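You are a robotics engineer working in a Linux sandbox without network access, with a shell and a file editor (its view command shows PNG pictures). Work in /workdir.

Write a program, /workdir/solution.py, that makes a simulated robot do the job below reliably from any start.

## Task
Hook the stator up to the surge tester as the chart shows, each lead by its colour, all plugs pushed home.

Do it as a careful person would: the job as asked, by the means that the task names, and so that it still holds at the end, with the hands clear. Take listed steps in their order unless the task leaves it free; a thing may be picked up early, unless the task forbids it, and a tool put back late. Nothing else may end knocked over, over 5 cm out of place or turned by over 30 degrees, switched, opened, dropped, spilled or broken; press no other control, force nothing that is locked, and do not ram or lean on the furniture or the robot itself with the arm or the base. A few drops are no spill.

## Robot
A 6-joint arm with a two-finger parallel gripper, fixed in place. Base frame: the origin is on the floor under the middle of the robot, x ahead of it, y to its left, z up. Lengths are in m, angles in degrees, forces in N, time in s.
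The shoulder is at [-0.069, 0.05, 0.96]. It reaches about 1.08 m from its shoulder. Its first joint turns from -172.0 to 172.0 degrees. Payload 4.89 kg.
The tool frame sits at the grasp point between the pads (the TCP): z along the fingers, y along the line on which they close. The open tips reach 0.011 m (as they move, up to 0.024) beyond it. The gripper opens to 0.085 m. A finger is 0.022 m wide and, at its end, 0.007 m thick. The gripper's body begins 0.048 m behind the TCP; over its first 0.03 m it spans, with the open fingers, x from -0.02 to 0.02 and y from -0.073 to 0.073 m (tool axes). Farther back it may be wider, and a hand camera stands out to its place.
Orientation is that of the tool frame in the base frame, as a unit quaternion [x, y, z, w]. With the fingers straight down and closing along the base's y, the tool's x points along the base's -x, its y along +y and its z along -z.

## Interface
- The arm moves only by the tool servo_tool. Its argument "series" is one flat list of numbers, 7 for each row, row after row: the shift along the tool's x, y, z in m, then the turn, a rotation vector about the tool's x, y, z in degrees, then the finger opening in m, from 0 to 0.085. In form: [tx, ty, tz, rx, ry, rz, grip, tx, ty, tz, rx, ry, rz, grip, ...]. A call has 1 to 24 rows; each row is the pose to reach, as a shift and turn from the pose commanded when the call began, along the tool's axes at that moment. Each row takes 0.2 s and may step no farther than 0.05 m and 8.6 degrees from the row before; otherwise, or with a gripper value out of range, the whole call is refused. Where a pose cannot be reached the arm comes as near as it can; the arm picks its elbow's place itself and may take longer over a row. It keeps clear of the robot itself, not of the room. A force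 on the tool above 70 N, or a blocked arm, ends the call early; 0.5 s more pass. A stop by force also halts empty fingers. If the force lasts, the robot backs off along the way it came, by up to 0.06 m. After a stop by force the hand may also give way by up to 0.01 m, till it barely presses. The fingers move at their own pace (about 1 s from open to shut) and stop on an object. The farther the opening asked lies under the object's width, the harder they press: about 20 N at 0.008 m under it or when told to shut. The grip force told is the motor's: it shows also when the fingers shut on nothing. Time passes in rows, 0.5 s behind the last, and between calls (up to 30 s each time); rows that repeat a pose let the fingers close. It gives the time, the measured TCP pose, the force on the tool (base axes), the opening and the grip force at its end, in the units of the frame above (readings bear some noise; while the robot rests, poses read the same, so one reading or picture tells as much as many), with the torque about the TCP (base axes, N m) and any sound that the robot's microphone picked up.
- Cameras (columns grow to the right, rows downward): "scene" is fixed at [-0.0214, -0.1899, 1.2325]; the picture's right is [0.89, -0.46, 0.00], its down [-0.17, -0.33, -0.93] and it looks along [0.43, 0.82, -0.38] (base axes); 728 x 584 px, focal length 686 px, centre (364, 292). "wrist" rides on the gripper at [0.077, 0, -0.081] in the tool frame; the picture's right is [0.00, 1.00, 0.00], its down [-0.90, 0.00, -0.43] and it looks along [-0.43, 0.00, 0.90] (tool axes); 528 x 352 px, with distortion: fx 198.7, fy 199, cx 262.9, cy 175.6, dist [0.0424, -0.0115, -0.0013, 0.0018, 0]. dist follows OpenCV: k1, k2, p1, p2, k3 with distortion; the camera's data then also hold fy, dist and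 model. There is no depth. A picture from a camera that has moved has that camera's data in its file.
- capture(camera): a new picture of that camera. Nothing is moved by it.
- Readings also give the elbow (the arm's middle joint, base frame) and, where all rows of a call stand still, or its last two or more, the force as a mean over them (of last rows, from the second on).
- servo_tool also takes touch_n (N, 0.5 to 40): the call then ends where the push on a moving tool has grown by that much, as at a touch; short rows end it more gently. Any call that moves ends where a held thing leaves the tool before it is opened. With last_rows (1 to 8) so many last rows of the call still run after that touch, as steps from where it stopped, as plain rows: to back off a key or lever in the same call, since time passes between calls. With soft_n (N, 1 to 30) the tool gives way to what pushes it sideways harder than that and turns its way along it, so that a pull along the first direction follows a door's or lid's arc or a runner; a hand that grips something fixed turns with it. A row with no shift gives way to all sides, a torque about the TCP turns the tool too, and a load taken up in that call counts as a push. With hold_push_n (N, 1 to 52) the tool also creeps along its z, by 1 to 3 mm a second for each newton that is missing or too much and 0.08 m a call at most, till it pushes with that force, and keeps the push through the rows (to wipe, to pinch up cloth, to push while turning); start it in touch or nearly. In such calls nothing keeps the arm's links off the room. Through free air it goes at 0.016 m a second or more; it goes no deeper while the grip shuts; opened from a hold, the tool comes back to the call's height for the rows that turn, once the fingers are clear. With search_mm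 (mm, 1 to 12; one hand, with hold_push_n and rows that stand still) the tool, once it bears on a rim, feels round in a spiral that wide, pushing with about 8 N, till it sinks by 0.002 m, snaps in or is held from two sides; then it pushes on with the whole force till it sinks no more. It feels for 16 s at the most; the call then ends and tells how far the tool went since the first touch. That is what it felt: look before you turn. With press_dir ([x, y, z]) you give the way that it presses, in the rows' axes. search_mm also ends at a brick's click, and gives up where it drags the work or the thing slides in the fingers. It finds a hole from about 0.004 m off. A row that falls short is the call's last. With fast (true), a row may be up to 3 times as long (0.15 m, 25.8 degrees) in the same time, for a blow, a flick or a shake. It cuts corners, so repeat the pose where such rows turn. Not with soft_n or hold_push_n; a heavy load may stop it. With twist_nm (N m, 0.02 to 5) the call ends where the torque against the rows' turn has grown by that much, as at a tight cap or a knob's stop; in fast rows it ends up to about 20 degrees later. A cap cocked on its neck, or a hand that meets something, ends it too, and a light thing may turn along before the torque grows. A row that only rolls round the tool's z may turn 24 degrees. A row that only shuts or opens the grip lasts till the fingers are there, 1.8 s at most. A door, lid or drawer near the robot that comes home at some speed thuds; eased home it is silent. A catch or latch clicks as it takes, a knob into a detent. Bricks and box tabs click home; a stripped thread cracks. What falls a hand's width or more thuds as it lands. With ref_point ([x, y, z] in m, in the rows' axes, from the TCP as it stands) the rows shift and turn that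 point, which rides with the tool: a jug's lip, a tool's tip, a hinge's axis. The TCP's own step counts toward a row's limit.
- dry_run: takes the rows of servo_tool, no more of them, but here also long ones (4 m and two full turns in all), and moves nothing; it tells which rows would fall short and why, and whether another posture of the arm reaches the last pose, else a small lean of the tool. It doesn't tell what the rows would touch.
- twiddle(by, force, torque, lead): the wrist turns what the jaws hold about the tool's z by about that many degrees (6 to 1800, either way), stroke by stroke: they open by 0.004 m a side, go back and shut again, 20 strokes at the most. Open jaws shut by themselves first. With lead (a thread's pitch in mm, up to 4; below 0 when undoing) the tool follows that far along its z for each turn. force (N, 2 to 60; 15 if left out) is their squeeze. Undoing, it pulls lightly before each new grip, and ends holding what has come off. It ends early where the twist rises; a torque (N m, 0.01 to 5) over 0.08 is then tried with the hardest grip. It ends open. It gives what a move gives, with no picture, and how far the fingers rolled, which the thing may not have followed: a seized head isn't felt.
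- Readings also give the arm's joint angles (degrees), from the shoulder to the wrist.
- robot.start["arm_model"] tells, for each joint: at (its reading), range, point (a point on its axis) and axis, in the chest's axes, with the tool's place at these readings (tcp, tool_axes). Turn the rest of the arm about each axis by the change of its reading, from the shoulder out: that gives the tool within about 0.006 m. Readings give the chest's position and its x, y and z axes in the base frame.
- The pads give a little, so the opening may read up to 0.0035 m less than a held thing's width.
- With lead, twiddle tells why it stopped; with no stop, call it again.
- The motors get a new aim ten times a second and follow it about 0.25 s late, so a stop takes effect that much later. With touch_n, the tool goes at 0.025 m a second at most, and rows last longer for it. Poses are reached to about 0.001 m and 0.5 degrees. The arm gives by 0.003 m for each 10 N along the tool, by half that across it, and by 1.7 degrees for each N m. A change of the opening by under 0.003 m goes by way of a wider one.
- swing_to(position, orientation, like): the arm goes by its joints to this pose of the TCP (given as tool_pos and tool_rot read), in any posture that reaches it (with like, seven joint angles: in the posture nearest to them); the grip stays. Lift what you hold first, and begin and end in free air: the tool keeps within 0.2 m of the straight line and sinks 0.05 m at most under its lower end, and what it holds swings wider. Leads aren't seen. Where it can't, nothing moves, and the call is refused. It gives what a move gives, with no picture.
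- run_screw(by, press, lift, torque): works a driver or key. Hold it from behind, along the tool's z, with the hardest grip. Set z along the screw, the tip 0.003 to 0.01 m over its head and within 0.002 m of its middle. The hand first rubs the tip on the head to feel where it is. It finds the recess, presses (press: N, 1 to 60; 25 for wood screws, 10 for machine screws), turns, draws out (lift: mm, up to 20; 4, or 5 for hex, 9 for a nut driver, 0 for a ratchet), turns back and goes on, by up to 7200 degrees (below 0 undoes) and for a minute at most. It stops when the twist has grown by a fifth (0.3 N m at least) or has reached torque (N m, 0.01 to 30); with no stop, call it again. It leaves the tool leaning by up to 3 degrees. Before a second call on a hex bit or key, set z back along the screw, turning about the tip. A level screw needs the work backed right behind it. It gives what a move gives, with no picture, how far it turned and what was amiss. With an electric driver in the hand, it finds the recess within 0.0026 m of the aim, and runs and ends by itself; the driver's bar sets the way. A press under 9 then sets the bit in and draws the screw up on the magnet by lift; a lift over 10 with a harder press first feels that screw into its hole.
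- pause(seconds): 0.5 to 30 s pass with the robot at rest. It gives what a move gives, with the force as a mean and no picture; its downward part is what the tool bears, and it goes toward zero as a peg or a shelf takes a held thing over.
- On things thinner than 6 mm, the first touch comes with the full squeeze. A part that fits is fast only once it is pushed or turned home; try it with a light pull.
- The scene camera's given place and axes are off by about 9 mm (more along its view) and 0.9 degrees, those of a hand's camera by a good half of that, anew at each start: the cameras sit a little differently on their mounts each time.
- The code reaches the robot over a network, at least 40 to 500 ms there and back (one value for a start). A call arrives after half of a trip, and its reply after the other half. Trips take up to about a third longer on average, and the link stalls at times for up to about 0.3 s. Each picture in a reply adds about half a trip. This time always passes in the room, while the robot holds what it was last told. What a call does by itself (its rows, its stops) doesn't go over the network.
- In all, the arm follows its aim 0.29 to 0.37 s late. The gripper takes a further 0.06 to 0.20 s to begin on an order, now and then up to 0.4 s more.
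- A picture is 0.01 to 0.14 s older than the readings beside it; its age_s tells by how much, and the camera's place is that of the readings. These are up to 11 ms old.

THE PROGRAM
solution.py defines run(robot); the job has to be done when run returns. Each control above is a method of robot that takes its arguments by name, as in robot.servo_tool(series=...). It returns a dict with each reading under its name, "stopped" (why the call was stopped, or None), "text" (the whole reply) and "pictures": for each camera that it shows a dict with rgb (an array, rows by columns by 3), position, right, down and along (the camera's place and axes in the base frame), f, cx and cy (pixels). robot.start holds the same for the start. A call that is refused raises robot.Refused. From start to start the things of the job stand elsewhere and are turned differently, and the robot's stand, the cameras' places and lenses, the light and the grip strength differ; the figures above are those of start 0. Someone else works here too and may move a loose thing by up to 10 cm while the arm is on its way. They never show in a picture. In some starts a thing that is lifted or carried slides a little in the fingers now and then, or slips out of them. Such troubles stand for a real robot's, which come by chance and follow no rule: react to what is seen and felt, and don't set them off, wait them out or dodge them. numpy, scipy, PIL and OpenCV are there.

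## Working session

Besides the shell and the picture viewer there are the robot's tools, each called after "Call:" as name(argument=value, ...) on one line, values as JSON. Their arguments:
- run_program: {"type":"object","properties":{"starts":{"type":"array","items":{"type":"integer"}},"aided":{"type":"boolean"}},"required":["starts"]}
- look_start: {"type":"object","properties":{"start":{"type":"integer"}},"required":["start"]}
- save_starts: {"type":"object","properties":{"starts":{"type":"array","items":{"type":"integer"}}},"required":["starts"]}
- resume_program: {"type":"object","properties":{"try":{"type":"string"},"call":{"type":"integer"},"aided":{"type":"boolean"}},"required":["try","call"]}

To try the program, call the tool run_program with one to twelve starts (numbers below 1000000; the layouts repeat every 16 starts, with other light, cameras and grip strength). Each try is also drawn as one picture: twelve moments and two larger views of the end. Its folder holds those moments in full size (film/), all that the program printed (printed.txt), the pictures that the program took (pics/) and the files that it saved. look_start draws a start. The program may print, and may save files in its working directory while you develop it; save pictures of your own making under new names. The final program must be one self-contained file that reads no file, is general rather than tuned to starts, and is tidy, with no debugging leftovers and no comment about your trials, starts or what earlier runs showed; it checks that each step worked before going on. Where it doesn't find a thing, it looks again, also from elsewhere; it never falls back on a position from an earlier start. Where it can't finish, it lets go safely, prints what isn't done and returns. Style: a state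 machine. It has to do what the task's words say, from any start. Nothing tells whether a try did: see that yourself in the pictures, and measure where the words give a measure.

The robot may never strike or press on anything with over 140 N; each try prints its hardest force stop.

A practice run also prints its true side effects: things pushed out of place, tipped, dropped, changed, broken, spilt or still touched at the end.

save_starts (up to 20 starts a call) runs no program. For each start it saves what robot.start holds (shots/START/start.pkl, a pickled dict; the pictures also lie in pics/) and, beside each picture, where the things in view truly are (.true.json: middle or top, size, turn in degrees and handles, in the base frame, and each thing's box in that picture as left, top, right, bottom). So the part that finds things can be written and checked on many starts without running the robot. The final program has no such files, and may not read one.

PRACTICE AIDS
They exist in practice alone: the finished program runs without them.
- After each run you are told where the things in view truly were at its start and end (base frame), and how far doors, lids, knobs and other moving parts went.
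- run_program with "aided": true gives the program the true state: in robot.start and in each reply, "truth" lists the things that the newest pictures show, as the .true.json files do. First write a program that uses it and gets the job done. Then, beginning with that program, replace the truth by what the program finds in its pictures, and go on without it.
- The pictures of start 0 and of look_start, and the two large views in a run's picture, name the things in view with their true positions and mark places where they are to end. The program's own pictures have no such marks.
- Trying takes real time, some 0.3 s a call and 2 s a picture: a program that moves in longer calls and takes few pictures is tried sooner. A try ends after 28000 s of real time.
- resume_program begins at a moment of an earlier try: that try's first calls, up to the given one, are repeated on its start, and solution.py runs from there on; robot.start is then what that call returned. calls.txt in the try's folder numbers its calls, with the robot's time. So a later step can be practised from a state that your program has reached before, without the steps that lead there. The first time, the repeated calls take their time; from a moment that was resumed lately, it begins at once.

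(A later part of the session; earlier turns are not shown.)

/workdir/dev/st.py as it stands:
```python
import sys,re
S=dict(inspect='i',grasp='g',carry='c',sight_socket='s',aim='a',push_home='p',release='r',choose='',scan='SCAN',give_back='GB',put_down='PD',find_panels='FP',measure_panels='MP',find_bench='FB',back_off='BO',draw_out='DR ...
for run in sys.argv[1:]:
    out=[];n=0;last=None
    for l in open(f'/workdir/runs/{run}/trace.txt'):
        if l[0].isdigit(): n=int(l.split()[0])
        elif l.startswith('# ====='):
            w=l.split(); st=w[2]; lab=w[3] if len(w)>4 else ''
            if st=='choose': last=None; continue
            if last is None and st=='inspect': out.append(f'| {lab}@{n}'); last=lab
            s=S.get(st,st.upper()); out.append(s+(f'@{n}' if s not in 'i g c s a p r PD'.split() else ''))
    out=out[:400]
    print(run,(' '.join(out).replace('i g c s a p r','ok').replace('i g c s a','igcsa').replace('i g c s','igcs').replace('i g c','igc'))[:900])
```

```bash
cd /workdir && cat src/p5_plan.py
```

```text
# ---------------------------------------------------------------- where the hand may go

FINGER_HALF_WIDTH, FINGER_THICKNESS = 0.011, 0.008
STAND_OFF, RELEASE = 0.085, 0.022
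CLUTTER_TOP = BENCH_Z + 0.14


def patch(alongs, asides):
    """A level grid of offsets, given in millimetres."""
    return np.array([(along, aside, 0.0) for along in alongs for aside in asides]) * 0.001


def laid(offsets, place, yaw):
    return offsets @ np.array([heading(yaw), left_of(yaw), UP]) + place


def tips_on_bench(place, yaw, tilt):
    """The pose that has the middle of the nearly shut finger tips over a place and their rear edge on the bench."""
    tip = tip_reach(2 * BODY_RADIUS)
    height = BENCH_Z + tip * np.cos(tilt) + FINGER_HALF_WIDTH * abs(np.sin(tilt))
    return Pose(at_height(place, height) - tip * np.sin(tilt) * heading(yaw), yaw, tilt)


class Pinch:
    """A pose with the finger tips on the bench, the opening to come down with, and what lies under the fingers."""

    def __init__(self, pose, opening, crowding):
        self.pose, self.opening, self.crowding = pose, opening, crowding
        self.stroke, self.way, self.most_pull = 0.0, [], 0.0


class Planner:
    """Knows the boxes, the seated plugs and the clutter, and picks poses and ways that keep clear of them."""

    def __init__(self, arm, panels, seated):
        self.arm, self.panels, self.seated = arm, panels, seated
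        self.shapes = {}
        self.edge = self.clutter = None

    @property
    def front(self):
        """The point on the bench between the two faces."""
        return at_height(np.mean([panel.pose[:3] for panel in self.panels], 0), BENCH_Z)

    @property
    def yaw(self):
        """The yaw that faces both boxes."""
        across = self.panels[0].pose[:3] - self.panels[1].pose[:3]
        yaw = np.arctan2(-across[0], across[1])
        return yaw if np.cos(yaw - self.panels[0].yaw) > 0 else wrap(yaw + np.pi)

    def box_distance(self, points):
        return np.min([panel.distance(points) for panel in self.panels], 0)

    def edge_distance(self, points):
        """How far points lie within the bench's front edge."""
        inward, offset = self.edge or (heading(self.yaw), self.front @ heading(self.yaw) - 0.4)
        return points @ inward - offset

    def distance(self, points):
        """How far points are from the boxes, the seated plugs and the clutter."""
        distance = self.box_distance(points)
        if self.clutter:
            beside = self.clutter.query(points[..., :2], distance_upper_bound=0.08)[0]
            distance = np.minimum(distance, np.hypot(beside, np.maximum(points[..., 2] - CLUTTER_TOP, 0.0)))
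        for socket in self.seated:
            offsets, out = points - socket.place, -heading(socket.yaw)
            beside = offsets - np.clip(offsets @ out, 0, 0.042)[..., None] * out
            distance = np.minimum(distance, np.linalg.norm(beside, axis=-1) - BODY_RADIUS)
        return distance

    def hand(self, pose, opening):
        key = round(max(opening, 0.0), 3)
        if key not in self.shapes:
            self.shapes[key] = hand_points(key)
        return pose.carry(self.shapes[key])

    def room(self, pose, opening, hold=None):
        """The least distance of the hand, and of a plug in it, from what stands on the bench."""
        points = self.hand(pose, opening)
        if hold:
            points = np.vstack([points, hold.plug(pose).carry(np.vstack([PLUG_BODY, PLUG_PIN]))])
        return self.distance(points).min()

    def room_above(self, pose, opening):
        """The room on the way down to a pose."""
        return min(self.room(pose.shifted(rise * UP), opening) for rise in (0.0, 0.012, 0.025, 0.05))

    def way_is_clear(self, poses, opening, margin, hold=None):
        """Whether straight moves through these poses keep the margin, or what the two ends leave of it."""
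        margin = min(margin, *(self.room(pose, opening, hold) - 0.002 for pose in (poses[0], poses[-1])))
        return all(self.room(step, opening, hold) > margin
                   for start, goal in zip(poses, poses[1:]) for step in self.arm.steps(start, goal, 0.015))

    def within_reach(self, pose):
        """The pose, brought as far toward the robot as it takes for the arm to reach it."""
        inward = -heading(np.arctan2(pose.place[1], pose.place[0]))
        return next(filter(self.arm.reaches, (pose.shifted(back * inward) for back in np.arange(0, 0.2, 0.02))), pose)

    def way_over(self, start, goal, opening):
        """Poses that take the empty hand up, across and down to a goal."""
        near = np.linalg.norm((goal.place - start.place)[:2]) < 0.06 and abs(wrap(goal.yaw - start.yaw)) < rad(30)
        for height in ([0.0] if near else []) + [0.16, 0.19, 0.25, 0.3]:
            way = [self.within_reach(pose.raised_to(BENCH_Z + height)) for pose in (start, goal)] + [goal]
            if self.way_is_clear([start] + way, opening, 0.02):
                break
        return way

    def way_round(self, start, goal, hold):
        """Poses that take a held plug to a goal at its height, round the boxes; None if there is no such way."""
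        back = -heading(self.yaw)
        along = goal.place - start.place
        along -= (along @ back) * back
        detours = [[]] + [[Pose(start.place + out * back + share * along, start.yaw + turned * wrap(goal.yaw - start.yaw),
                                start.tilt)]
                          for out in (0.02, 0.04, 0.07, 0.1, 0.14, 0.18) for share in (0.4, 0.15, 0.0)
                          for turned in (0.5, 0.0)]
        for detour in detours:
            if self.way_is_clear([start] + detour + [goal], 2 * BODY_RADIUS, 0.012, hold) and all(
                    map(self.arm.reaches, detour)):
                return detour + [goal]
        return None

    def roll_at(self, socket, hold):
        """The least roll of the hand about a held plug that leaves room to push it home and let go; None if none does."""
        options = []
        for roll in rad([0, 8, -8, 16, -16, 24, -24, 32, -32]):
            home = hold.pose_for(socket.plug().place, socket.yaw, roll)
            room = min(self.room(home, 2 * BODY_RADIUS), self.room(home, RELEASE))
            if room > 0.0012 and home.tilt < rad(38) and self.arm.reaches(home):
                others = min(panel.distance(self.hand(home, RELEASE)).min()
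                             for panel in self.panels if panel is not socket.panel)
                options.append((abs(roll) - 40 * min(room, 0.003) - 40 * min(others, 0.008), roll))
        return min(options)[1] if options else None

    def _best(self, options, margin, suits=lambda pinch: True):
        """The cheapest of some (cost, pinch) that suits and that the arm can reach and come down to."""
        for _, pinch in sorted(options, key=lambda option: option[0]):
            if (self.room(pinch.pose, pinch.opening) > margin and self.room_above(pinch.pose, pinch.opening) > margin
                    and self.arm.reaches(pinch.pose) and self.arm.reaches(pinch.pose.shifted(0.055 * UP))
                    and suits(pinch)):
                return pinch
        return None

    @staticmethod
    def _crowding(chart, layer, place, yaw, inner, opening):
        """How much of other leads lies where the fingers come down and shut."""
        asides = np.arange(inner * 1000, (opening / 2 + FINGER_THICKNESS) * 1000 + 1.1)
        sides = [chart.read(layer, laid(patch(range(-13, 10, 2), side * asides), place, yaw)) for side in (1, -1)]
        return float(np.sum(np.clip((np.array(sides) - 0.35) / 0.4, 0, 1))) / 20

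    def grasp(self, plug, chart=None, margin=0.004):
        """How to take a plug by its body so that it can be pushed home; None if the hand has no room."""
        others = chart and chart.others(plug.colour)
        place, options = plug.along(-0.0015), []
        for skew in (0, -8, 8, -16, 16):
            yaw = plug.yaw + rad(skew)
            for play in (0.011, 0.007, 0.0045):
                opening = 2 * BODY_RADIUS + play + 0.02 * np.tan(rad(abs(skew)))
                crowding = self._crowding(chart, others, place, yaw, 0.0085, opening) if chart else 0.0
                for tilt in (20, 25, 30):
                    cost = 3 * min(crowding, 1) + crowding + abs(skew) / 16 + (tilt - 20) / 12 + (0.011 - play) * 60
                    options.append((cost, Pinch(tips_on_bench(place, yaw, rad(tilt)), opening, crowding)))
        return self._best(options, margin)

    def cable_pinch(self, plug, chart, skip=()):
        """How to take a lead by its cable near the plug; None if no spot is free."""
        others, options = chart.others(plug.colour), []
        for index in range(3, min(len(plug.cable) - 2, 24)):
            place, along = plug.cable[index], plug.cable[index - 2] - plug.cable[index + 2]
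            if chart.read(chart.cover[plug.colour], plug.cable[index - 2:index + 3]).min() < 0.3:
                continue
            repeats = sum(np.linalg.norm((place - tried)[:2]) < 0.012 for tried in skip)
            for skew in (0, -20, 20):
                yaw, opening = np.arctan2(along[1], along[0]) + rad(skew), 0.014 + 0.02 * np.tan(rad(abs(skew)))
                crowding = self._crowding(chart, others, place, yaw, 0.004, opening)
                for tilt in (10, 25):
                    cost = 3 * crowding + index / 12 + abs(skew) / 30 + tilt / 40 + 2 * repeats
                    options.append((cost, Pinch(tips_on_bench(place, yaw, rad(tilt)), opening, crowding)))
        return self._best([option for option in options if option[1].crowding < 0.5], 0.005)

    def peel(self, plug, panel, chart, skip=()):
        """How to pinch a cable near where it runs under a box, and the way that peels it out from there."""
        others, options = chart.others(plug.colour), []
        inward = -np.sign(panel.local(plug.cable[-1])[1] + 0.5 * panel.local(plug.place)[1]) * left_of(panel.yaw)
        for index in range(max(len(plug.cable) - 24, 1), len(plug.cable) - 4):
            place, along = plug.cable[index], plug.cable[max(index - 2, 0)] - plug.cable[index + 2]
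            repeats = sum(np.linalg.norm((place - tried)[:2]) < 0.012 for tried in skip)
            for (skew, tilt), reverse in product(((0, 0), (0, 12), (0, 24), (-22, 0), (22, 0), (-15, 12), (15, 12)),
                                                 (0, np.pi)):
                yaw = np.arctan2(along[1], along[0]) + rad(skew) + reverse
                opening = 0.015 + 0.022 * np.tan(rad(abs(skew)))
                crowding = self._crowding(chart, others, place, yaw, 0.004, opening)
                cost = (3 * crowding + min(index / 6, 1 + (len(plug.cable) - index) / 20) + abs(skew) / 40
                        + tilt / 40 + 2 * repeats - np.cos(yaw - panel.yaw))
                options.append((cost, Pinch(tips_on_bench(place, yaw, rad(tilt)), opening, crowding)))

        def has_way(pinch):
            start = pinch.pose.shifted(0.018 * UP)
            clear = start.shifted(-max(panel.local(start.place)[0] + 0.085, 0.0) * heading(panel.yaw))
            end = clear.shifted(-max(panel.local(clear.place)[0] + 0.15, 0.0) * heading(panel.yaw) + 0.17 * inward)
            pinch.way, pinch.most_pull = [start, clear, end], panel.most_pull
            return self.way_is_clear(pinch.way, 0.003, 0.008) and all(map(self.arm.reaches, pinch.way))

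        return self._best(options, 0.005, has_way)

    def hook(self, plug, chart, skip=(), pinned=False):
        """Where shut fingers can get between a cable and the boxes, and how far to draw them back from there."""
        others, options = chart.others(plug.colour), []
        lacking = max(0.007 - self.room_above(tips_on_bench(plug.place, plug.yaw, rad(20)), 0.022), 0.008)
        first, last = (max(len(plug.cable) - 22, 0), len(plug.cable) - 10) if pinned else (0, len(plug.cable) - 2)
        for index in range(first, min(last, first + 44)):
            place, along = plug.cable[index], plug.cable[max(index - 2, 0)] - plug.cable[index + 2]
            across = np.arctan2(along[0], -along[1])
            sides = np.array([heading(across), -heading(across)])
            across += np.pi * np.argmin(self.box_distance(place + 0.02 * sides) - 0.01 * sides @ heading(self.yaw))
            repeats = sum(np.linalg.norm((place - tried)[:2]) < 0.02 for tried in skip)
            for skew in (0, -15, 15):
                for gap in (0.005, 0.003):
                    yaw = across + rad(skew)
                    middle = place + (CABLE_RADIUS + gap + 0.01) * heading(yaw)
                    under = chart.read(others, laid(patch(range(-12, 3, 2), range(-9, 10, 2)), middle, yaw))
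                    crowding = float(np.sum(np.clip((under - 0.35) / 0.4, 0, 1))) / 10
                    pinch = Pinch(tips_on_bench(middle, yaw, rad(25)), 0.0, crowding)
                    pinch.stroke = gap + (0.08 if pinned else min(0.8 * lacking + 0.001 * index, 0.07))
                    farness = (last - index if pinned else index) / 8
                    options.append((3 * crowding + farness + abs(skew) / 30 - 100 * gap + 2 * repeats, pinch))
        return self._best(options, 0.003)

    def pull_in(self, pinch, hidden):
        """Where to take a pinched cable so that it comes far away from a place and stays on the open bench."""
        goals = [pinch.pose.shifted(length * heading(self.yaw + rad(angle)))
                 for length in (0.06, 0.1, 0.14) for angle in range(-80, 81, 20)]
        goals.sort(key=lambda goal: -np.linalg.norm(goal.place - hidden) - 0.5 * self.edge_distance(goal.place))
        return next((goal for goal in goals if self.room(goal, pinch.opening) > 0.02 and self.arm.reaches(goal)
                     and self.way_is_clear([pinch.pose, goal], pinch.opening, 0.01)), None)

    def free_spot(self, plug, chart, anchor=None):
        """A nearby place and yaw on the bench where a plug could be grasped with ease."""
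        taken = np.max([chart.others(plug.colour), chart.unseen * 0.5, (1 - chart.bare) * 0.4], 0)
        close, wide = patch(range(-24, 31, 3), range(-21, 22, 3)), patch(range(-36, 41, 4), range(-32, 33, 4))
        options = []
        for shift in patch(range(-140, 41, 10), range(-160, 161, 10)):
            place = at_height(laid(shift, plug.place, plug.yaw), REST_Z)
            if self.edge_distance(place) < 0.05 or self.distance(place) < 0.06:
                continue
            if anchor is not None and np.linalg.norm(place - anchor) > max(np.linalg.norm(plug.place - anchor), 0.4):
                continue
            for swing in (0, -25, 25):
                yaw = plug.yaw + rad(swing)
                crowding = sum(weight * np.clip(chart.read(taken, laid(zone, place, yaw)) - 0.25, 0, 1).mean()
                               for weight, zone in ((60, close), (12, wide)))
                options.append((crowding + 8 * np.linalg.norm(shift) + abs(swing) / 100, Plug(plug.colour, place, yaw)))
        for _, spot in sorted(options, key=lambda option: option[0])[:150]:
            pose = tips_on_bench(spot.place, spot.yaw, rad(22))
            if self.room(pose, 0.024) > 0.018 and self.arm.reaches(pose):
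                return spot
        return None
```

```bash
cd /workdir && sed -n 1,360p src/p6_job.py
```

```text
# ---------------------------------------------------------------- the job

CHART = {"red": ("A", "U"), "yellow": ("B", "V"), "blue": ("C", "W"),
         "black": ("SENSE", "TH"), "green": ("EARTH", "FRAME")}
LABELS = (("A", "B", "C", "SENSE", "EARTH"), ("W", "FRAME", "U", "TH", "V"))
WIDE_OPEN = 0.085
CARRY_Z, SIGHT_Z, CLEAR_Z = BENCH_Z + 0.062, BENCH_Z + 0.125, BENCH_Z + 0.26
PUSH_FORCE, PUSH_STIFFNESS = 16.0, 3000.0
SIDESTEPS = ((0.0, 0.0), (-0.05, 0.1), (0.05, -0.1), (-0.1, -0.05), (0.03, 0.15))
MOST_STEPS, MOST_ROUNDS, MOST_PEELS = 900, 5, 12


class Socket:
    """A socket, and the colour of the plug that belongs in it."""

    def __init__(self, panel, index, label, colour):
        self.panel, self.index, self.label, self.colour = panel, index, label, colour

    @property
    def place(self):
        return self.panel.socket(self.index)

    @property
    def yaw(self):
        return self.panel.yaw

    def plug(self, out=0.0):
        """The plug as it sits here, `out` short of home."""
        return Plug(self.colour, self.place - (BODY_HALF + out) * heading(self.yaw), self.yaw)


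class Job:
    """A state machine: each state is a method that returns the next state, or None at the end."""

    def __init__(self, robot):
        self.robot, self.arm = robot, Arm(robot)
        self.panels = [Panel("tester", (1.0, 0.6, 0.17), 25.0, 0.17, 0.125),
                       Panel("stator", (0.35, 1.0, 0.2), 45.0, 0.19, 0.075, (0.012, 0.19, 0.09, 0.185))]
        self.sockets = [Socket(panel, labels.index(ends[side]), ends[side], colour)
                        for colour, ends in CHART.items()
                        for side, (panel, labels) in enumerate(zip(self.panels, LABELS))]
        self.seated, self.put_off, self.snagged = [], [], set()
        self.plan = Planner(self.arm, self.panels, self.seated)
        self.area = self.first_view = self.overview = self.close_up = None
        self.loose, self.proud = {}, {}
        self.plug = self.socket = self.pinch = self.hold = None
        self.roll, self.rounds, self.astray = 0.0, 0, False
        self.tried_spots, self.goes = [], Counter()

    def run(self):
        state = self.find_bench
        for _ in range(MOST_STEPS):
            state = state()
            if state is None:
                return
        self.finish()

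    # ------------------------------------------------------------ steps that states share

    def may_retry(self, what, limit):
        """Count one more go at something for the chosen socket; tells whether it is within the limit."""
        self.goes[self.socket, what] += 1
        return self.goes[self.socket, what] <= limit

    def sidestep(self, what, yaw):
        """A shift of the viewpoint that differs each time that something is looked for."""
        ahead, aside = SIDESTEPS[self.goes[what] % len(SIDESTEPS)]
        self.goes[what] += 1
        return ahead * heading(yaw) + aside * left_of(yaw)

    def travel(self, goal, opening):
        """Take the empty hand to a goal over everything on the bench, feeling its way on the last stretch down."""
        arm = self.arm
        if all(panel.pose is not None for panel in self.panels):
            rise, over, _ = self.plan.way_over(arm.pose, goal, max(opening, arm.opening))
        else:
            rise, over = arm.pose.raised_to(CLEAR_Z), goal.raised_to(CLEAR_Z)
        if rise.place[2] > arm.pose.place[2] + 0.005:
            arm.follow([rise])
        arm.grip = opening
        if not arm.follow([over]) and (arm.reply["stopped"] or not arm.swing(over)):
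            return False
        return over.place[2] < goal.place[2] + 0.001 or arm.follow([goal], touch_n=8)

    def look_at(self, target, poses, opening=WIDE_OPEN):
        """A view from the first of these poses that has room and is in reach.

        If none will do, they are swung about the target toward the robot and drawn back from it.
        """
        axis = left_of(np.arctan2(target[1], target[0]))
        changes = sorted(((swing, back) for swing in range(0, 41, 8) for back in np.arange(0, 0.17, 0.02)),
                         key=lambda change: change[0] / 8 + change[1] / 0.03)
        for (swing, back), pose in product(changes, poses):
            rotation, sight = turn(-rad(swing) * axis), pose.carry(CAMERA_MOUNT) - target
            offset = pose.place - target + back * sight / np.linalg.norm(sight)
            pose = Pose.from_axes(target + rotation @ offset, rotation @ pose.axes)
            if self.plan.room(pose, opening) > 0.02 and self.arm.reaches(pose):
                self.travel(pose, opening)
                break
        return self.arm.look()

    def look_from(self, camera, yaw, tilt, roll=0.0):
        """A view of the bench from this camera place, or from as near it as room and reach allow."""
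        pose = Pose.with_camera_at(camera, yaw, tilt, roll)
        sight = pose.axes @ CAMERA_SIGHT
        return self.look_at(camera + sight * (BENCH_Z + SOCKET_HEIGHT - camera[2]) / sight[2], [pose])

    def leads_in(self, view, hand_margin=2):
        return LeadView(view, self.panels, hand_margin)

    def map_of(self, views, middle, half_size):
        chart = BenchMap([self.leads_in(view) for view in views], middle, half_size)
        chart.cut_off(self.plan.edge_distance(chart.grid) < 0)
        return chart

    def open_sockets(self, colour):
        return [socket for socket in self.sockets if socket.colour == colour and socket not in self.seated]

    def anchor(self, colour):
        """Where the lead's other plug is seated, if it is."""
        return next((socket.place for socket in self.seated if socket.colour == colour), None)

    def loose_plugs(self, chart, colour):
        """The plugs of a colour on a map, leaving out the seated ones."""
        def is_seated(plug):
            return any(np.linalg.norm(np.cross(ray / np.linalg.norm(ray), socket.plug().place - plug.place)) < 0.018
                       for socket in self.seated if socket.colour == colour
                       for ray in (seen.view.place - plug.place for seen in chart.views))

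        return [plug for plug in chart.plugs(colour) if not is_seated(plug)]

    def find_again(self, chart):
        """Update the chosen plug from a new map; returns how far it was from where it was thought to be, or None."""
        old = self.plug
        found = [plug for plug in self.loose_plugs(chart, old.colour) if np.linalg.norm(plug.place - old.place) < 0.15]
        if not found:
            return None
        self.close_up = chart
        self.replace_plug(min(found[:2], key=lambda plug: np.linalg.norm(plug.place - old.place)))
        return np.linalg.norm(self.plug.along(0.03) - old.along(0.03)) + np.linalg.norm(self.plug.place - old.place)

    def replace_plug(self, plug):
        known = self.loose[plug.colour]
        known[known.index(self.plug)] = plug
        self.plug = plug

    def map_around_plug(self):
        """Map the chosen plug with a good stretch of its cable; tells whether it is still there."""
        middle, yaw = at_height(self.plug.along(-0.05), BENCH_Z), self.plan.yaw
        view = self.look_from(middle - 0.04 * heading(yaw) + 0.24 * UP, yaw, rad(-10))
        return self.find_again(self.map_of([view], middle, 0.3)) is not None

    def touch_down(self, pinch):
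        """Bring the finger tips down on the bench and just off it again; returns how far above it they met something."""
        arm = self.arm
        arm.grip = pinch.opening
        if arm.settle(pinch.pose.shifted(0.022 * UP), touch_n=4) and arm.nudge(-0.017 * UP, 0.005, touch_n=3):
            arm.nudge(-0.009 * UP, 0.0012, touch_n=2)
        height = arm.pose.place[2] - pinch.pose.place[2]
        arm.nudge((max(arm.force[2], 0.0) / 3300 + 0.0007) * UP)
        return height

    def pinch_cable(self, pinch):
        """Come down around a cable and shut the fingers; tells whether they have it."""
        if not self.travel(pinch.pose.shifted(0.05 * UP), pinch.opening) or self.touch_down(pinch) > 0.0045:
            return False
        self.arm.set_grip(0.0)
        return 0.002 < self.arm.opening < 0.0095

    def haul(self, goal, most):
        """Pull a pinched cable to a place, swinging round where it is taut; tells whether the hand got there."""
        arm, taut, stalls = self.arm, False, 0
        for _ in range(60):
            way, pull = at_height(goal - arm.pose.place, 0.0), at_height(arm.force, 0.0)
            distance, tension = np.linalg.norm(way), np.linalg.norm(pull)
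            if distance < 0.012:
                return True
            if arm.opening < 0.0015 or stalls > 5:
                break
            if not taut:
                taut = not arm.nudge(way, 0.01, touch_n=8)
                continue
            step = way / distance * 0.008
            if tension > 4:
                outward = -pull / tension
                step -= outward * max(step @ outward - (most - tension) / PUSH_STIFFNESS, 0.0)
            if self.plan.room(arm.pose.shifted(step), 0.003) < 0.002:
                break
            stalls = stalls + 1 if np.linalg.norm(step) < 0.0015 else 0
            arm.nudge(step, 0.004)
            taut = np.linalg.norm(arm.force) > 3
        return False

    def draw(self, hook):
        """Set the shut fingers down behind a cable and draw them back."""
        arm, ahead = self.arm, heading(hook.pose.yaw)
        if self.travel(hook.pose.shifted(0.05 * UP), 0.0) and self.touch_down(hook) < 0.003:
            arm.nudge(-hook.stroke * ahead, 0.005, touch_n=6)
            arm.nudge(0.004 * ahead + 0.003 * UP)
        else:
            self.tried_spots.append(hook.pose.place)
        self.withdraw()

    def shift_cable(self, pinch, end):
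        """Pinch a cable and lay it down where the hand's pose is `end`; tells whether it got there."""
        arm, arrived = self.arm, False
        self.tried_spots.append(pinch.pose.place)
        if self.pinch_cable(pinch):
            arrived = arm.follow([pinch.pose.shifted(0.016 * UP), end.shifted(0.016 * UP)], 0.01, touch_n=5)
            self.lower_to(pinch.pose.place[2] + 0.001)
        self.let_go(pinch.opening)
        self.withdraw()
        return arrived

    def still_held(self):
        return 0.0105 < self.arm.opening < 0.0145

    def lower_to(self, z):
        self.arm.nudge(min(z - self.arm.pose.place[2], 0.0) * UP, 0.003, touch_n=2.5)

    def let_go(self, opening=RELEASE):
        self.arm.set_grip(opening)
        self.hold = None

    def withdraw(self):
        self.arm.follow([self.arm.pose.raised_to(BENCH_Z + 0.1)], 0.02)

    def before_socket(self, z, tilt=None):
        """The hand's pose that has the held plug well before its socket at this height."""
        return self.hold.pose_for(at_height(self.socket.plug(STAND_OFF).place, z), self.socket.yaw, tilt=tilt)

    def short_of_home(self):
        return (self.socket.plug().place - self.hold.plug(self.arm.pose).place) @ heading(self.socket.yaw)

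    # ------------------------------------------------------------ finding things

    def find_bench(self):
        """Find the leads in the first pictures, or else by looking round from where the hand is."""
        arm = self.arm
        views = [] if self.area else [View(picture) for picture in self.robot.start["pictures"].values()]
        self.area = find_work_area(views) if views else None
        for _ in range(6):
            if self.area:
                return self.find_panels
            pose = Pose(arm.pose.raised_to(CLEAR_Z).place, arm.pose.yaw + rad(60), rad(15))
            if arm.reaches(pose) and self.travel(pose, WIDE_OPEN):
                views.append(arm.look())
            self.area = find_work_area(views + [View(self.robot.capture(camera="scene")["pictures"]["scene"])])
        return self.find_panels if self.area else self.finish

    def find_panels(self):
        """Find both faces from above the leads."""
        middle, yaw = self.area
        if self.goes["panels"] >= 2 * len(SIDESTEPS):
            return self.finish
        camera = middle - 0.11 * heading(yaw) + 0.3 * UP + self.sidestep("panels", yaw)
        self.travel(Pose.with_camera_at(camera, yaw, rad(22)), WIDE_OPEN)
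        self.first_view = self.arm.look()
        if all([panel.search(self.first_view, middle + 0.15 * heading(yaw), yaw) for panel in self.panels]):
            self.astray, self.goes["panels"] = False, 0
            return self.scan if all(panel.labels for panel in self.panels) else self.measure_panels
        return self.find_panels if self.goes["panels"] % len(SIDESTEPS) else self.find_bench

    def measure_panels(self):
        """See each face from three sides, to fix the faces and the hand camera's mount together."""
        seen = [panel.sight(self.first_view, 0.008) for panel in self.panels]
        mount, miss = self.arm.mount, np.inf
        for panel in self.panels:
            for swing, tilt, roll, distance in ((-30, 15, -10, 0.24), (0, 30, 0, 0.22), (30, 15, 10, 0.24)):
                yaw, tilt, roll = panel.yaw + rad(swing), rad(tilt), rad(roll)
                sight = hand_axes(yaw, tilt, roll) @ CAMERA_SIGHT
                view = self.look_from(panel.pose[:3] - distance * sight, yaw, tilt, roll)
                for other, sightings in zip(self.panels, seen):
                    sightings += other.sight(view, 0.012)
                self.arm.mount, miss = calibrate(self.panels, seen, self.arm.mount)
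        if miss > 0.4 or any(len(own) < 10 or len({sighting[1] for sighting in own}) < 5 for own in seen):
            self.arm.mount = mount
            return self.find_panels if self.may_retry("measure", 4) else self.finish
        for panel, sightings in zip(self.panels, seen):
            panel.learn_labels(sightings)
        return self.scan

    def scan(self):
        """Map the bench before the boxes and find the loose plugs."""
        front, yaw = self.plan.front, self.plan.yaw
        middle = front - 0.17 * heading(yaw) + 0.31 * UP + 0.6 * self.sidestep("plugs", yaw)
        cameras = sorted((middle + side * left_of(yaw) for side in (-0.24, 0.24)),
                         key=lambda camera: np.linalg.norm(camera - self.arm.pose.place))
        views = [self.look_from(camera, yaw, rad(-8)) for camera in (cameras[0], middle, cameras[1])]
        self.overview = chart = self.map_of(views, front - 0.1 * heading(yaw), 0.52)
        if self.plan.edge is None:
            self.plan.edge = chart.front_edge(front, yaw)
            chart.cut_off(self.plan.edge_distance(chart.grid) < 0)
        self.loose = {colour: self.loose_plugs(chart, colour)[:len(self.open_sockets(colour))] for colour in COLOURS}
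        clutter = chart.clutter([plug for plugs in self.loose.values() for plug in plugs])
        clutter = clutter[np.abs((clutter - front) @ left_of(yaw)) > PANEL_WIDTH + 0.02]
        self.plan.clutter = KDTree(clutter[:, :2]) if len(clutter) else None
        if self.pinned() and self.goes["peel"] < MOST_PEELS:
            return self.free_lead
        for socket in self.seated if self.rounds else ():
            if self.open_sockets(socket.colour) and not self.loose[socket.colour]:
                self.socket = socket
                if self.may_retry("fetch", 3):
                    return self.fetch
        return self.choose

    def pinned(self):
        """The (plug, panel) whose cable runs under that box: the lead least far under first, by its deeper end."""
        found = [(plug, panel) for colour, plugs in self.loose.items() for plug in plugs
                 for panel in [min(self.panels, key=lambda panel: panel.distance(plug.cable[-1]))]
                 if len(plug.cable) < 85 and panel.distance(plug.cable[-1]) < 0.02
                 and (panel.is_raised() or colour in self.snagged)
                 and (self.anchor(colour) is None or np.linalg.norm(plug.cable[-1] - self.anchor(colour)) > 0.08)]
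        depths = {plug: panel.local(plug.cable[-1])[0] + 0.1 * panel.local(plug.place)[0] for plug, panel in found}

        def order(entry):
            deepest = max(depth for plug, depth in depths.items() if plug.colour == entry[0].colour)
            return self.goes[self.end_of(*entry)] // 3, deepest, -depths[entry[0]]

        return sorted(found, key=order)

    @staticmethod
    def end_of(plug, panel):
        """A name for one end of a pinned lead."""
        return f"{plug.colour} {'left' if panel.local(plug.place)[1] > 0 else 'right'}"

    def socket_for(self, plug):
        """The left plug of a lead goes to the left socket, the right one to the right."""
        across = left_of(self.plan.yaw)
        sockets = sorted(self.open_sockets(plug.colour), key=lambda socket: socket.place @ across)
        pair = sorted(self.loose[plug.colour], key=lambda other: other.place @ across)
        if len(pair) == len(sockets):
            return sockets[pair.index(plug)]
        return min(sockets, key=lambda socket: np.linalg.norm(socket.place - plug.place))

    def choose(self):
        """Take next the plug that lies nearest the boxes, unless that would swing its fellow off the bench."""
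        def order(plug):
            before = (self.plan.front - plug.place) @ heading(self.plan.yaw)
            return (min(self.plan.box_distance(plug.place), 0.1) + 0.2 * self.plan.box_distance(plug.along(-0.1))
                    + 0.5 * before)

        if self.proud:
            return self.reseat
        plugs = [plug for plugs in self.loose.values() for plug in plugs if self.socket_for(plug) not in self.put_off]
        if not plugs:
            return self.check
        self.snagged.clear()
        self.plug = min(plugs, key=order)
        outer = min((plug for plug in plugs if plug.colour == self.plug.colour),
                    key=lambda plug: self.plan.edge_distance(plug.place))
        if self.plan.edge_distance(outer.place) < 0.045:
            self.plug = outer
        self.socket = self.socket_for(self.plug)
        return self.inspect

    def postpone(self):
        """Leave the chosen socket for the next round."""
```

```bash
cd /workdir && sed -n 361,700p src/p6_job.py; cat dev/hooks.py dev/log.py
```

```text
        self.put_off.append(self.socket)
        return self.choose

    def inspect(self):
        """Look at the chosen plug from close above and a little aside, and decide how to get it."""
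        plug = self.plug
        if not self.may_retry("inspect", 16):
            return self.postpone
        cameras = sorted((at_height(plug.along(-0.05), BENCH_Z + 0.17) + side * left_of(plug.yaw) for side in (-0.06, 0.06)),
                         key=lambda camera: camera @ heading(self.plan.yaw))
        view = self.look_at(plug.place, [Pose.with_camera_at(camera, plug.yaw, rad(-4)) for camera in cameras], 0.03)
        moved = self.find_again(self.map_of([view], plug.along(-0.02), 0.2))
        if moved is None:
            if not self.may_retry("find", 4):
                return self.postpone
            return self.inspect if self.goes[self.socket, "find"] % 2 and self.map_around_plug() else self.scan
        if moved > 0.06:
            return self.inspect
        plug, chart = self.plug, self.close_up
        self.pinch = self.plan.grasp(plug, chart)
        if self.pinch is None:
            return self.draw_out if self.plan.box_distance(plug.place) < 0.1 else self.tow
        over_it = chart.read(chart.others(plug.colour), laid(patch(range(-10, 12), (0,)), plug.place, plug.yaw))
        return self.tow if over_it.max() > 0.7 and self.may_retry("uncover", 2) else self.grasp

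    # ------------------------------------------------------------ getting hold of a plug

    def free_lead(self):
        """Choose an end of a pinned lead to peel; where the hand has no room at it, draw it into the open first."""
        self.goes["peel"] += 1
        for plug, panel in self.pinned():
            self.goes[self.end_of(plug, panel)] += 1
            self.plug, self.pinch = plug, self.plan.peel(plug, panel, self.overview, self.tried_spots)
            if self.pinch:
                return self.peel
            hook = self.plan.hook(plug, self.overview, self.tried_spots, pinned=True)
            if hook:
                self.draw(hook)
                return self.scan
        return self.choose

    def peel(self):
        """Peel a lead out from under a box that stands on it."""
        arm, pinch = self.arm, self.pinch
        self.tried_spots.append(pinch.pose.place)
        if self.pinch_cable(pinch):
            start, clear, end = pinch.way
            arm.nudge((start.place[2] - arm.pose.place[2]) * UP, 0.005, touch_n=8)
            if self.haul(clear.place, pinch.most_pull):
                self.haul(end.place, pinch.most_pull)
            if self.plan.way_is_clear([arm.pose, clear], 0.003, 0.008):
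                arm.follow([clear], 0.02, touch_n=6)
            self.lower_to(pinch.pose.place[2] + 0.002)
        self.let_go(pinch.opening)
        self.withdraw()
        self.snagged.discard(self.plug.colour)
        return self.find_panels

    def draw_out(self):
        """Hook a cable that lies too near the boxes and draw it into the open."""
        if not self.map_around_plug():
            return self.scan
        hook = self.plan.hook(self.plug, self.close_up, self.tried_spots)
        if hook is None or not self.may_retry("draw", 6):
            return self.postpone
        self.draw(hook)
        return self.inspect

    def tow(self):
        """Take a hemmed-in plug by its cable to a free spot."""
        if not self.map_around_plug():
            return self.scan
        plug = self.plug
        pinch = self.plan.cable_pinch(plug, self.close_up, self.tried_spots)
        spot = self.plan.free_spot(plug, self.close_up, self.anchor(plug.colour))
        if pinch is None or spot is None:
            return self.draw_out
        if not self.may_retry("tow", 4):
            return self.postpone
        start, swing = pinch.pose, wrap(spot.yaw - plug.yaw)
        place = spot.place + turn(swing * UP) @ (start.place - plug.place)
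        end = Pose(at_height(place, start.place[2]), start.yaw + swing, start.tilt)
        if not self.plan.way_is_clear([start, end], pinch.opening, 0.005):
            return self.draw_out
        if self.shift_cable(pinch, end):
            self.replace_plug(spot)
        return self.inspect

    def fetch(self):
        """Follow the cable from a seated plug and pull in its other end, which is hidden or hangs over the edge."""
        socket, inward = self.socket, heading(self.plan.yaw)
        middle = at_height(socket.place, BENCH_Z) - 0.17 * inward
        view = self.look_from(middle + 0.3 * UP + 0.5 * self.sidestep("fetch", self.plan.yaw), self.plan.yaw, rad(-8))
        chart = self.map_of([view], middle, 0.4)
        seated = Plug(socket.colour, view.on_level(view.project(socket.plug().place), REST_Z)[0], socket.yaw)
        cable = chart.cable(seated, LEAD_LENGTH)[::-1]
        if len(cable) > 30:
            end = Plug(socket.colour, cable[0], 0.0)
            end.cable = cable[:-20]
            pinch = self.plan.cable_pinch(end, chart, self.tried_spots)
            goal = pinch and self.plan.pull_in(pinch, cable[0])
            if goal:
                self.shift_cable(pinch, goal)
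        return self.scan

    def grasp(self):
        """Look once more from the grasp's own direction, come down around the plug and shut the fingers."""
        arm = self.arm
        if not self.may_retry("grasp", 6):
            return self.postpone
        if not self.travel(self.pinch.pose.shifted(0.05 * UP), self.pinch.opening):
            return self.find_panels
        plug, agreement = fit_lying_plug(self.close_up.views + [self.leads_in(arm.look())], self.plug)
        self.pinch = self.plan.grasp(plug, self.close_up, 0.002)
        if agreement < 0.5 or self.pinch is None:
            return self.inspect
        if plug.place[2] < REST_Z + 0.0015:
            plug = Plug(plug.colour, at_height(plug.place, REST_Z), plug.yaw)
        height = self.touch_down(self.pinch)
        if height < 0.007:
            arm.set_grip(0.0)
            if arm.opening > 0.0142:
                self.let_go(self.pinch.opening)
                arm.nudge((0.005 - height) * UP)
                arm.set_grip(0.0)
                height = 0.005
        if height >= 0.007 or not 0.0105 < arm.opening < 0.0142:
            hindered = arm.opening > 0.0105
            self.let_go(self.pinch.opening)
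            self.withdraw()
            return self.tow if hindered else self.inspect
        self.hold = Hold(Plug(plug.colour, plug.place, arm.pose.yaw, plug.pitch), arm.pose)
        self.hold.place[1] = 0.0
        return self.carry if height - (plug.place[2] - REST_Z) < 0.0035 else self.put_down

    def give_back(self):
        """Map what lies under the hand, so that the plug can be put down there."""
        self.close_up = self.map_of([self.arm.look()], self.arm.pose.place, 0.2)
        return self.put_down

    def put_down(self):
        """Lay the held plug on a free spot, to take it afresh."""
        arm = self.arm
        plug = self.hold.plug(arm.pose)
        spot = self.plan.free_spot(plug, self.close_up, self.anchor(plug.colour)) or plug
        lifted = arm.pose.shifted(max(REST_Z + 0.02 - plug.place[2], 0.0) * UP)
        goal = Pose(lifted.place + at_height(spot.place - plug.place, 0.0), spot.yaw, rad(20))
        arm.follow([lifted] + (self.plan.way_round(lifted, goal, self.hold) or []), 0.02, touch_n=4)
        self.lower_to(arm.pose.place[2] + REST_Z - self.hold.plug(arm.pose).place[2])
        plug = self.hold.plug(arm.pose)
        self.replace_plug(Plug(plug.colour, at_height(plug.place, REST_Z), plug.yaw))
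        self.let_go()
        self.withdraw()
        return self.find_panels if self.astray or self.plug.colour in self.snagged else self.inspect

    def lost(self):
        """The plug has left the fingers; they may still have its cable."""
        if self.arm.opening > 0.002 and self.plan.room_above(self.arm.pose.shifted(-0.05 * UP), RELEASE) > 0.005:
            self.lower_to(BENCH_Z + 0.04)
        self.let_go()
        self.withdraw()
        return self.scan

    # ------------------------------------------------------------ plugging in

    def carry(self):
        """Lift the plug and bring it high before its socket."""
        arm = self.arm
        lifted = arm.pose.shifted(max(CARRY_Z - self.hold.plug(arm.pose).place[2], 0.0) * UP)
        way = self.plan.way_round(lifted, self.before_socket(SIGHT_Z, rad(31)), self.hold)
        arrived = way is not None and arm.follow([lifted] + way, 0.02, touch_n=4)
        if not self.still_held():
            return self.lost
        if not arrived:
            self.snagged.add(self.plug.colour)
        return self.sight_socket if arrived else self.give_back

    def sight_socket(self):
        """See past the fingers that the box is still in its place, and follow it if it is not."""
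        panel = self.socket.panel
        if panel.is_in_place(view := self.arm.look()):
            return self.aim
        if self.may_retry("follow", 3) and panel.search(view, self.plan.front, self.plan.yaw):
            return self.carry
        self.astray = True
        return self.give_back

    def aim(self):
        """Measure the plug in the hand with the bench behind it, then set the pin before the hole."""
        arm, socket = self.arm, self.socket
        arm.follow([self.before_socket(CARRY_Z, rad(3))], 0.02, touch_n=4)
        if not self.still_held():
            return self.lost
        hold, agreement = self.hold.refit(self.leads_in(arm.look(), 0))
        if agreement < 0.5:
            return self.give_back
        thought, seen = self.hold.plug(arm.pose), hold.plug(arm.pose)
        if max(np.linalg.norm(seen.along(end) - thought.along(end)) for end in (-0.013, 0.026)) > 0.0028:
            self.hold = hold
        self.hold.place[1] = hold.place[1]
        self.roll = self.plan.roll_at(socket, self.hold)
        if self.roll is None:
            return self.give_back
        near, before = (self.hold.pose_for(socket.plug(PIN_LENGTH + out).place, socket.yaw, self.roll)
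                        for out in (0.008, 0.004))
        way = [self.hold.pose_for(at_height(socket.plug(0.06).place, CARRY_Z), socket.yaw, self.roll),
               near.shifted((CARRY_Z - socket.place[2]) * UP), near]
        return self.push_home if arm.follow(way, 0.02, touch_n=4) and arm.settle(before) else self.back_off

    def back_off(self):
        """Take the plug back from a socket that it has not gone into."""
        arm, socket = self.arm, self.socket
        out = arm.pose.shifted(-0.022 * heading(socket.yaw))
        arm.follow([out, out.shifted(0.02 * UP - 0.03 * heading(socket.yaw))], 0.01, touch_n=14)
        if not self.still_held():
            return self.lost
        self.goes[socket, "miss"] += 1
        return self.carry if self.goes[socket, "miss"] % 2 else self.give_back

    def press(self):
        """Push the held plug on, with less force than would shift the box; tells whether it snapped home."""
        arm, ahead = self.arm, heading(self.socket.yaw)
        for _ in range(8):
            missing = PUSH_FORCE + arm.force @ ahead
            if missing < 1.5 or (arm.heard("snap") and missing < 6) or self.short_of_home() < -0.008:
                break
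            arm.nudge(missing / PUSH_STIFFNESS * ahead, 0.0015, rest=2)
        arm.nudge(min(arm.force @ ahead + 2, 0) / PUSH_STIFFNESS * ahead, 0.003, rest=2)
        return arm.heard("snap") and self.short_of_home() < PIN_LENGTH - 0.004

    def push_home(self):
        """Feel the pin into the hole and push until the plug snaps in."""
        arm, ahead = self.arm, heading(self.socket.yaw)
        arm.sounds.clear()
        arm.nudge((self.short_of_home() - 0.005) * ahead, 0.002, touch_n=3)
        if self.short_of_home() > PIN_LENGTH - 0.004:
            arm.nudge(np.zeros(3), rest=4, hold_push_n=9, search_mm=5, press_dir=(ahead @ arm.pose.axes).tolist())
        if self.short_of_home() > PIN_LENGTH - 0.0025 or not self.press():
            return self.back_off
        self.seated.append(self.socket)
        self.loose[self.plug.colour].remove(self.plug)
        return self.release

    def reseat(self):
        """Take hold of a plug that stands proud of its socket and push it on."""
        arm = self.arm
        self.socket, gap = socket, gap = self.proud.popitem()
        lying = Plug(socket.colour, (0.0, 0.0, REST_Z), 0.0)
        hold = Hold(lying, tips_on_bench(lying.along(-0.0015), 0.0, rad(20)))
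        self.seated.remove(socket)
        self.roll = self.plan.roll_at(socket, hold)
        self.seated.append(socket)
        if self.roll is None:
            return self.choose
        pose = hold.pose_for(socket.plug(gap).place, socket.yaw, self.roll)
        way_in = self.way_out(pose)[::-1]
        if not self.travel(way_in[0], RELEASE):
            return self.choose
        if arm.follow(way_in[1:], 0.02, touch_n=4) and arm.settle(pose, touch_n=3):
            arm.set_grip(0.0)
            self.hold = hold
            arm.sounds.clear()
            if self.still_held():
                self.press()
        return self.release

    def way_out(self, pose):
        """The poses by which the open hand leaves a seated plug."""
        ahead = heading(self.socket.yaw)
        up = turn(ahead * self.roll) @ UP
        return [pose.shifted(0.025 * up - 0.004 * ahead), pose.shifted(0.06 * up - 0.03 * ahead)]

    def release(self):
        """Let go of a seated plug and leave it upward."""
        self.let_go()
        self.arm.follow(self.way_out(self.arm.pose), 0.02)
        return self.choose

    # ------------------------------------------------------------ the end

    def check(self):
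        """Look at every socket; start another round while anything is left to do."""
        self.rounds += 1
        self.put_off.clear()
        self.goes = Counter({what: count for what, count in self.goes.items() if not isinstance(what, tuple)})
        for panel in self.panels:
            camera = at_height(panel.pose[:3], BENCH_Z + 0.2) - 0.14 * heading(panel.yaw)
            view = self.look_from(camera + 0.3 * self.sidestep(panel.name, panel.yaw), panel.yaw, rad(8))
            if not panel.is_in_place(view):
                panel.search(view, self.plan.front, self.plan.yaw)
            rings = [right for _, right, rise, _ in panel.sight(view, 0.003) if not rise]
            seen = self.leads_in(view)
            for socket in self.sockets:
                if socket.panel is panel:
                    self.judge(socket, any(np.isclose(rings, (socket.index - 2) * SOCKET_PITCH)), seen)
        if self.rounds >= MOST_ROUNDS or (len(self.seated) == len(self.sockets) and not self.proud):
            return self.finish
        return self.scan if len(self.seated) < len(self.sockets) else self.reseat

    def judge(self, socket, ring_shows, seen):
        """Put the record of a socket right where a view clearly tells otherwise."""
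        gap, agreement = fit_seated_plug(seen, socket.plug())
        if socket in self.seated and ring_shows and agreement < 0.45:
            self.seated.remove(socket)
        elif socket not in self.seated and not ring_shows and agreement > 0.75:
            self.seated.append(socket)
            self.proud[socket] = max(gap, 0.0)
        elif socket in self.seated and agreement > 0.5 and gap > 0.003:
            self.proud[socket] = gap

    def finish(self):
        """Lay down what the hand holds, draw it clear and tell what is not done."""
        if self.hold:
            self.lower_to(BENCH_Z + 0.03)
            self.let_go()
        self.arm.follow([self.arm.pose.raised_to(CLEAR_Z)])
        missing = [f"{socket.colour} plug in {socket.label}" for socket in self.sockets
                   if socket not in self.seated or socket in self.proud]
        print("Not done: " + ", ".join(missing) if missing else "All ten plugs are home.")


def run(robot):
    Job(robot).run()


# ======== development hooks
import pickle as _pk, time as _tm
class _Rec:
    def __init__(s, robot):
        s._r = robot; s.start = robot.start; s.Refused = robot.Refused; s.n = 0
        s.f = open('trace.txt', 'w'); s.p = open('calls.pkl', 'wb')
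        _pk.dump((0, 'start', {}, {k: v for k, v in robot.start.items() if k != 'pictures'}), s.p)
    def note(s, *a):
        s.f.write('# ' + ' '.join(str(np.round(x, 4).tolist()) if isinstance(x, (np.ndarray, float)) else str(x) for x in a) + '\n'); s.f.flush()
    def keep(s, name, obj):
        _pk.dump((s.n, 'keep', name, obj), s.p); s.p.flush()
    def __getattr__(s, name):
        def call(**kw):
            d = getattr(s._r, name)(**kw); s.n += 1
            _pk.dump((s.n, name, kw, {k: v for k, v in d.items() if k != 'pictures'}), s.p); s.p.flush()
            if 'tool_pos' in d:
                o = {k: (np.round(v, 2).tolist() if k == 'press_dir' else v) for k, v in kw.items() if k != 'series'}
                known = ('text','truth','pictures','tool_pos','tool_rot','elbow','chest position','chest axes','time_s','joint angles','stops so far',"joints allow a turn about the tool's z of",'force','mean force','wrist_torque','grip_width','grip_force')
                e = {k: str(v)[:(60 if k == 'stopped' else 200)] for k, v in d.items() if k not in known and v is not None and not k.startswith('stopped in')}
                s.f.write(f"{s.n} t{d['time_s']} r{len(kw.get('series', []))//7} {o or ''} p{d['tool_pos']} F{np.round(d.get('mean force', d['force']),1).tolist()} w{d['grip_width']} g{d['grip_force']} {e or ''}\n")
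            else: s.f.write(f"{s.n} {name} {kw.get('camera','')}\n")
            s.f.flush()
            return d
        return call


# ======== development logging
def _fmt(x):
    if isinstance(x, Plug): return f'{x.colour}@{np.round(x.place,4).tolist()} y{np.degrees(x.yaw):.1f} p{np.degrees(x.pitch):.1f}' + (f' c{len(x.cable)}' if x.cable is not None else '')
    if isinstance(x, Hold): return f'hold{np.round(x.place*1000,1).tolist()} y{np.degrees(np.arcsin(x.axis[1])):.1f} t{np.degrees(np.arctan2(x.axis[2],-x.axis[0])):.1f}'
    if isinstance(x, Pose): return f'P{np.round(x.place,4).tolist()} y{np.degrees(x.yaw):.0f} t{np.degrees(x.tilt):.0f}'
    if isinstance(x, Pinch): return f'pinch {_fmt(x.pose)} w{x.opening*1000:.0f} cr{x.crowding:.2f}'
    if isinstance(x, (list, tuple)): return '[' + ', '.join(map(_fmt, x)) + ']'
    if isinstance(x, (np.ndarray, float)): return str(np.round(x, 4).tolist())
    return getattr(x, '__name__', None) or str(x)
_R = [None]; _STATES = []
def _wrap(owner, name, after=None):
    f = owner[name] if isinstance(owner, dict) else getattr(owner, name, None)
    if f is None: return
    def g(*a, **k):
        r = f(*a, **k)
        if _R[0]: _R[0].note(name, '->', _fmt(after(a, r) if after else r))
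        return r
    g.__name__ = name
    owner.__setitem__(name, g) if isinstance(owner, dict) else setattr(owner, name, g)
for _n in ('touch_down', 'loose_plugs', 'haul'): _wrap(Job, _n)
_wrap(Job, 'replace_plug', lambda a, r: a[1])
for _n in ('grasp', 'hook', 'cable_pinch', 'free_spot', 'way_round', 'roll_at', 'peel'): _wrap(Planner, _n)
_wrap(globals(), 'fit_seated_plug', lambda a, r: (a[1].colour,) + r)
_wrap(Job, 'press', lambda a, r: (r, a[0].hold, Hold(a[0].socket.plug(), a[0].arm.pose)))
_wrap(Hold, 'refit', lambda a, r: (a[0],) + r)
_wrap(Panel, 'is_in_place')
_wrap(globals(), 'fit_lying_plug', None) if 0 else 0
_wrap(Panel, 'fit', lambda a, r: (a[0].name, len(a[1]), r, a[0].pose))
def _state(name):
    f = getattr(Job, name)
    def g(self):
        _R[0].keep('job', dict(plug=self.plug and (self.plug.colour, self.plug.place, self.plug.yaw), socket=self.socket and self.socket.label, hold=self.hold and (self.hold.place.copy(), self.hold.axis.copy()), state=name, mount=self.arm.mount, offset=self.arm.offset, poses=[p.pose for p in self.panels], seated=[s.label for s in self.seated]))
        _R[0].note('=====', name, self.socket.label if self.socket else '', self.socket.colour if self.socket else '', f'cpu{_tm.process_time():.0f}')
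        _STATES.append(name + (':' + self.socket.label if name in ('push_home',) else ''))
        return f(self)
    g.__name__ = name
    setattr(Job, name, g)
import inspect as _ins, re as _re
for _n in 'find_bench look_around find_panels measure_panels read_chart scan choose inspect draw_out grasp tow fetch free_lead peel carry sight_socket postpone release aim push_home put_down lost give_back back_off reseat check finish'.split():
    if hasattr(Job, _n): _state(_n)
def run(robot):
    _R[0] = _Rec(robot); job = _JOB(_R[0])
    try: job.run()
    finally:
        usual = 'find_bench find_panels measure_panels read_chart choose grasp carry aim finish push_home sight_socket release'.split()
        from collections import Counter
        print(len(job.seated), 'seated;', dict(Counter(s for s in _STATES if s.split(':')[0] not in usual)), 'pushes', sum(s.startswith('push') for s in _STATES), 'last', _STATES[-1])
_JOB = Job
_wrap(Job, 'judge', lambda a, r: (a[1].label, a[2]))
_wrap(BenchMap, 'front_edge'); _wrap(BenchMap, 'clutter', lambda a, r: len(r))
_CAP = [1700]
_run0 = Job.run
def _capped(self):
    state = self.find_bench
    while state: state = state() if self.arm.__dict__.get('reply', {'time_s': 0})['time_s'] < _CAP[0] else self.finish()
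Job.run = _capped
```

```bash
cd /workdir && ls runs | tail -20; for s in 50 59 60 49 58; do echo == $s; python3 dev/st.py 021_start$s; done; cat dev/sub.py dev/tr.sh dev/py
```

```text
019_start17
019_start34
019_start42
019_start43
020_start48
020_start51
020_start52
020_start53
020_start54
020_start55
020_start56
020_start63
021_start49
021_start50
021_start57
021_start58
021_start59
021_start60
021_start61
021_start62
== 50
021_start50 FB@0 FP@0 MP@3 SCAN@17 FREE_LEAD@23 PEEL@23 FP@44 SCAN@47 | TH@53 i DRAW@56 i DRAW@74 ok | V@116 ok | SENSE@145 i i g TOW@165 i g TOW@194 i g TOW@224 i g TOW@255 i g TOW@286 POST@290 | U@290 ok | B@319 i i g TOW@341 i i g TOW@373 i ok | EARTH@423 ok | FRAME@453 i SCAN@461 | FRAME@468 igcsa p BO@495 LOST@496 SCAN@498 | W@505 ok | A@534 ok | C@561 ok CHECK@591 SCAN@597 FETCH@603 SCAN@605 RESEAT@611 r | SENSE@623 i i DRAW@629 i i SCAN@656 | SENSE@663 i i SCAN@674 | SENSE@681 i POST@683 CHECK@683 SCAN@690 FETCH@697 SCAN@712 | SENSE@719 i DRAW@722 i DRAW@739 i DRAW@756 ok CHECK@801 FINISH@807
== 59
021_start59 FB@0 FP@0 MP@3 SCAN@17 FREE_LEAD@23 SCAN@34 FREE_LEAD@41 PEEL@41 FP@87 SCAN@90 | SENSE@96 i DRAW@99 i g TOW@126 i g TOW@159 DRAW@163 i g TOW@186 DRAW@190 i g TOW@218 DRAW@222 SCAN@224 | B@231 ok | V@261 i DRAW@265 i DRAW@283 ok | TH@322 i DRAW@326 i DRAW@344 ok | SENSE@388 i g TOW@403 i g PD i g POST@442 | A@442 ok | C@473 ok | EARTH@504 ok | FRAME@533 ok | U@562 ok | W@593 ok CHECK@624 SCAN@632 | SENSE@638 ok CHECK@668 FINISH@676
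== 60
021_start60 FB@0 FP@0 MP@3 SCAN@18 | FRAME@24 i DRAW@27 i DRAW@44 igcsa p BO@88 LOST@89 SCAN@91 | EARTH@98 i DRAW@102 i i DRAW@123 i DRAW@140 i g PD ok | FRAME@205 ok | B@234 ok | V@260 i ok | SENSE@292 ok | TH@321 i TOW@325 ok | U@373 ok | A@404 ok | W@435 ok | C@464 i ok CHECK@497 FINISH@503
== 49
021_start49 FB@0 FP@0 MP@3 SCAN@17 FREE_LEAD@23 PEEL@23 FP@39 SCAN@42 FREE_LEAD@48 SCAN@59 FREE_LEAD@66 PEEL@66 FP@106 SCAN@109 FREE_LEAD@115 PEEL@115 FP@139 SCAN@142 FREE_LEAD@148 PEEL@148 FP@180 SCAN@183 | FRAME@189 i DRAW@192 i g PD ok | V@253 ok | TH@284 i i igc GB@309 PD FP@314 SCAN@317 | U@323 ok | B@349 i g TOW@362 i g i TOW@396 SCAN@400 FREE_LEAD@407 PEEL@407 FP@427 SCAN@430 | B@436 ok | C@466 ok | W@496 ok | SENSE@525 ok | EARTH@554 ok | A@582 i ok CHECK@612 SCAN@620 | TH@626 ok CHECK@654 FINISH@662
== 58
021_start58 FB@0 FP@0 MP@3 SCAN@15 FREE_LEAD@21 PEEL@21 FP@53 SCAN@56 | B@62 i DRAW@65 i igc GB@98 PD FP@103 SCAN@106 | B@112 igc GB@127 PD FP@132 SCAN@135 FREE_LEAD@141 PEEL@141 FP@160 SCAN@163 | B@169 ok | FRAME@196 i g TOW@210 i ok | W@261 ok | SENSE@291 ok | C@321 ok | EARTH@351 ok | U@383 ok | A@414 ok CHECK@445 SCAN@453 | TH@460 ok | V@488 ok CHECK@519 FINISH@527
def sub(f,a,b,n=1):
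    f='/workdir/src/'+{1:'p1_base',2:'p2_panel',3:'p3_leads',4:'p4_arm',5:'p5_plan',6:'p6_job'}[f]+'.py'
    s=open(f).read(); assert s.count(a)>=1,(f,a); open(f,'w').write(s.replace(a,b) if n==0 else s.replace(a,b,n))
def between(f,a,b,new):
    """replace from the start of a up to (not including) b"""
    f='/workdir/src/'+{1:'p1_base',2:'p2_panel',3:'p3_leads',4:'p4_arm',5:'p5_plan',6:'p6_job'}[f]+'.py'
    s=open(f).read(); i=s.index(a); j=s.index(b,i+1) if b else len(s); open(f,'w').write(s[:i]+new+s[j:])
#!/bin/bash
# tr.sh run first_call last_call
awk -v a=${2:-0} -v b=${3:-9999} '/^[0-9]/{n=$1} n>=a && n<=b' runs/$1/trace.txt | grep -v "capture" | sed "s/'//g; s/, /,/g" | cut -c1-${4:-210}
#!/bin/bash
PYTHONPATH=/workdir/dev:$PYTHONPATH exec python3 "$@"
```

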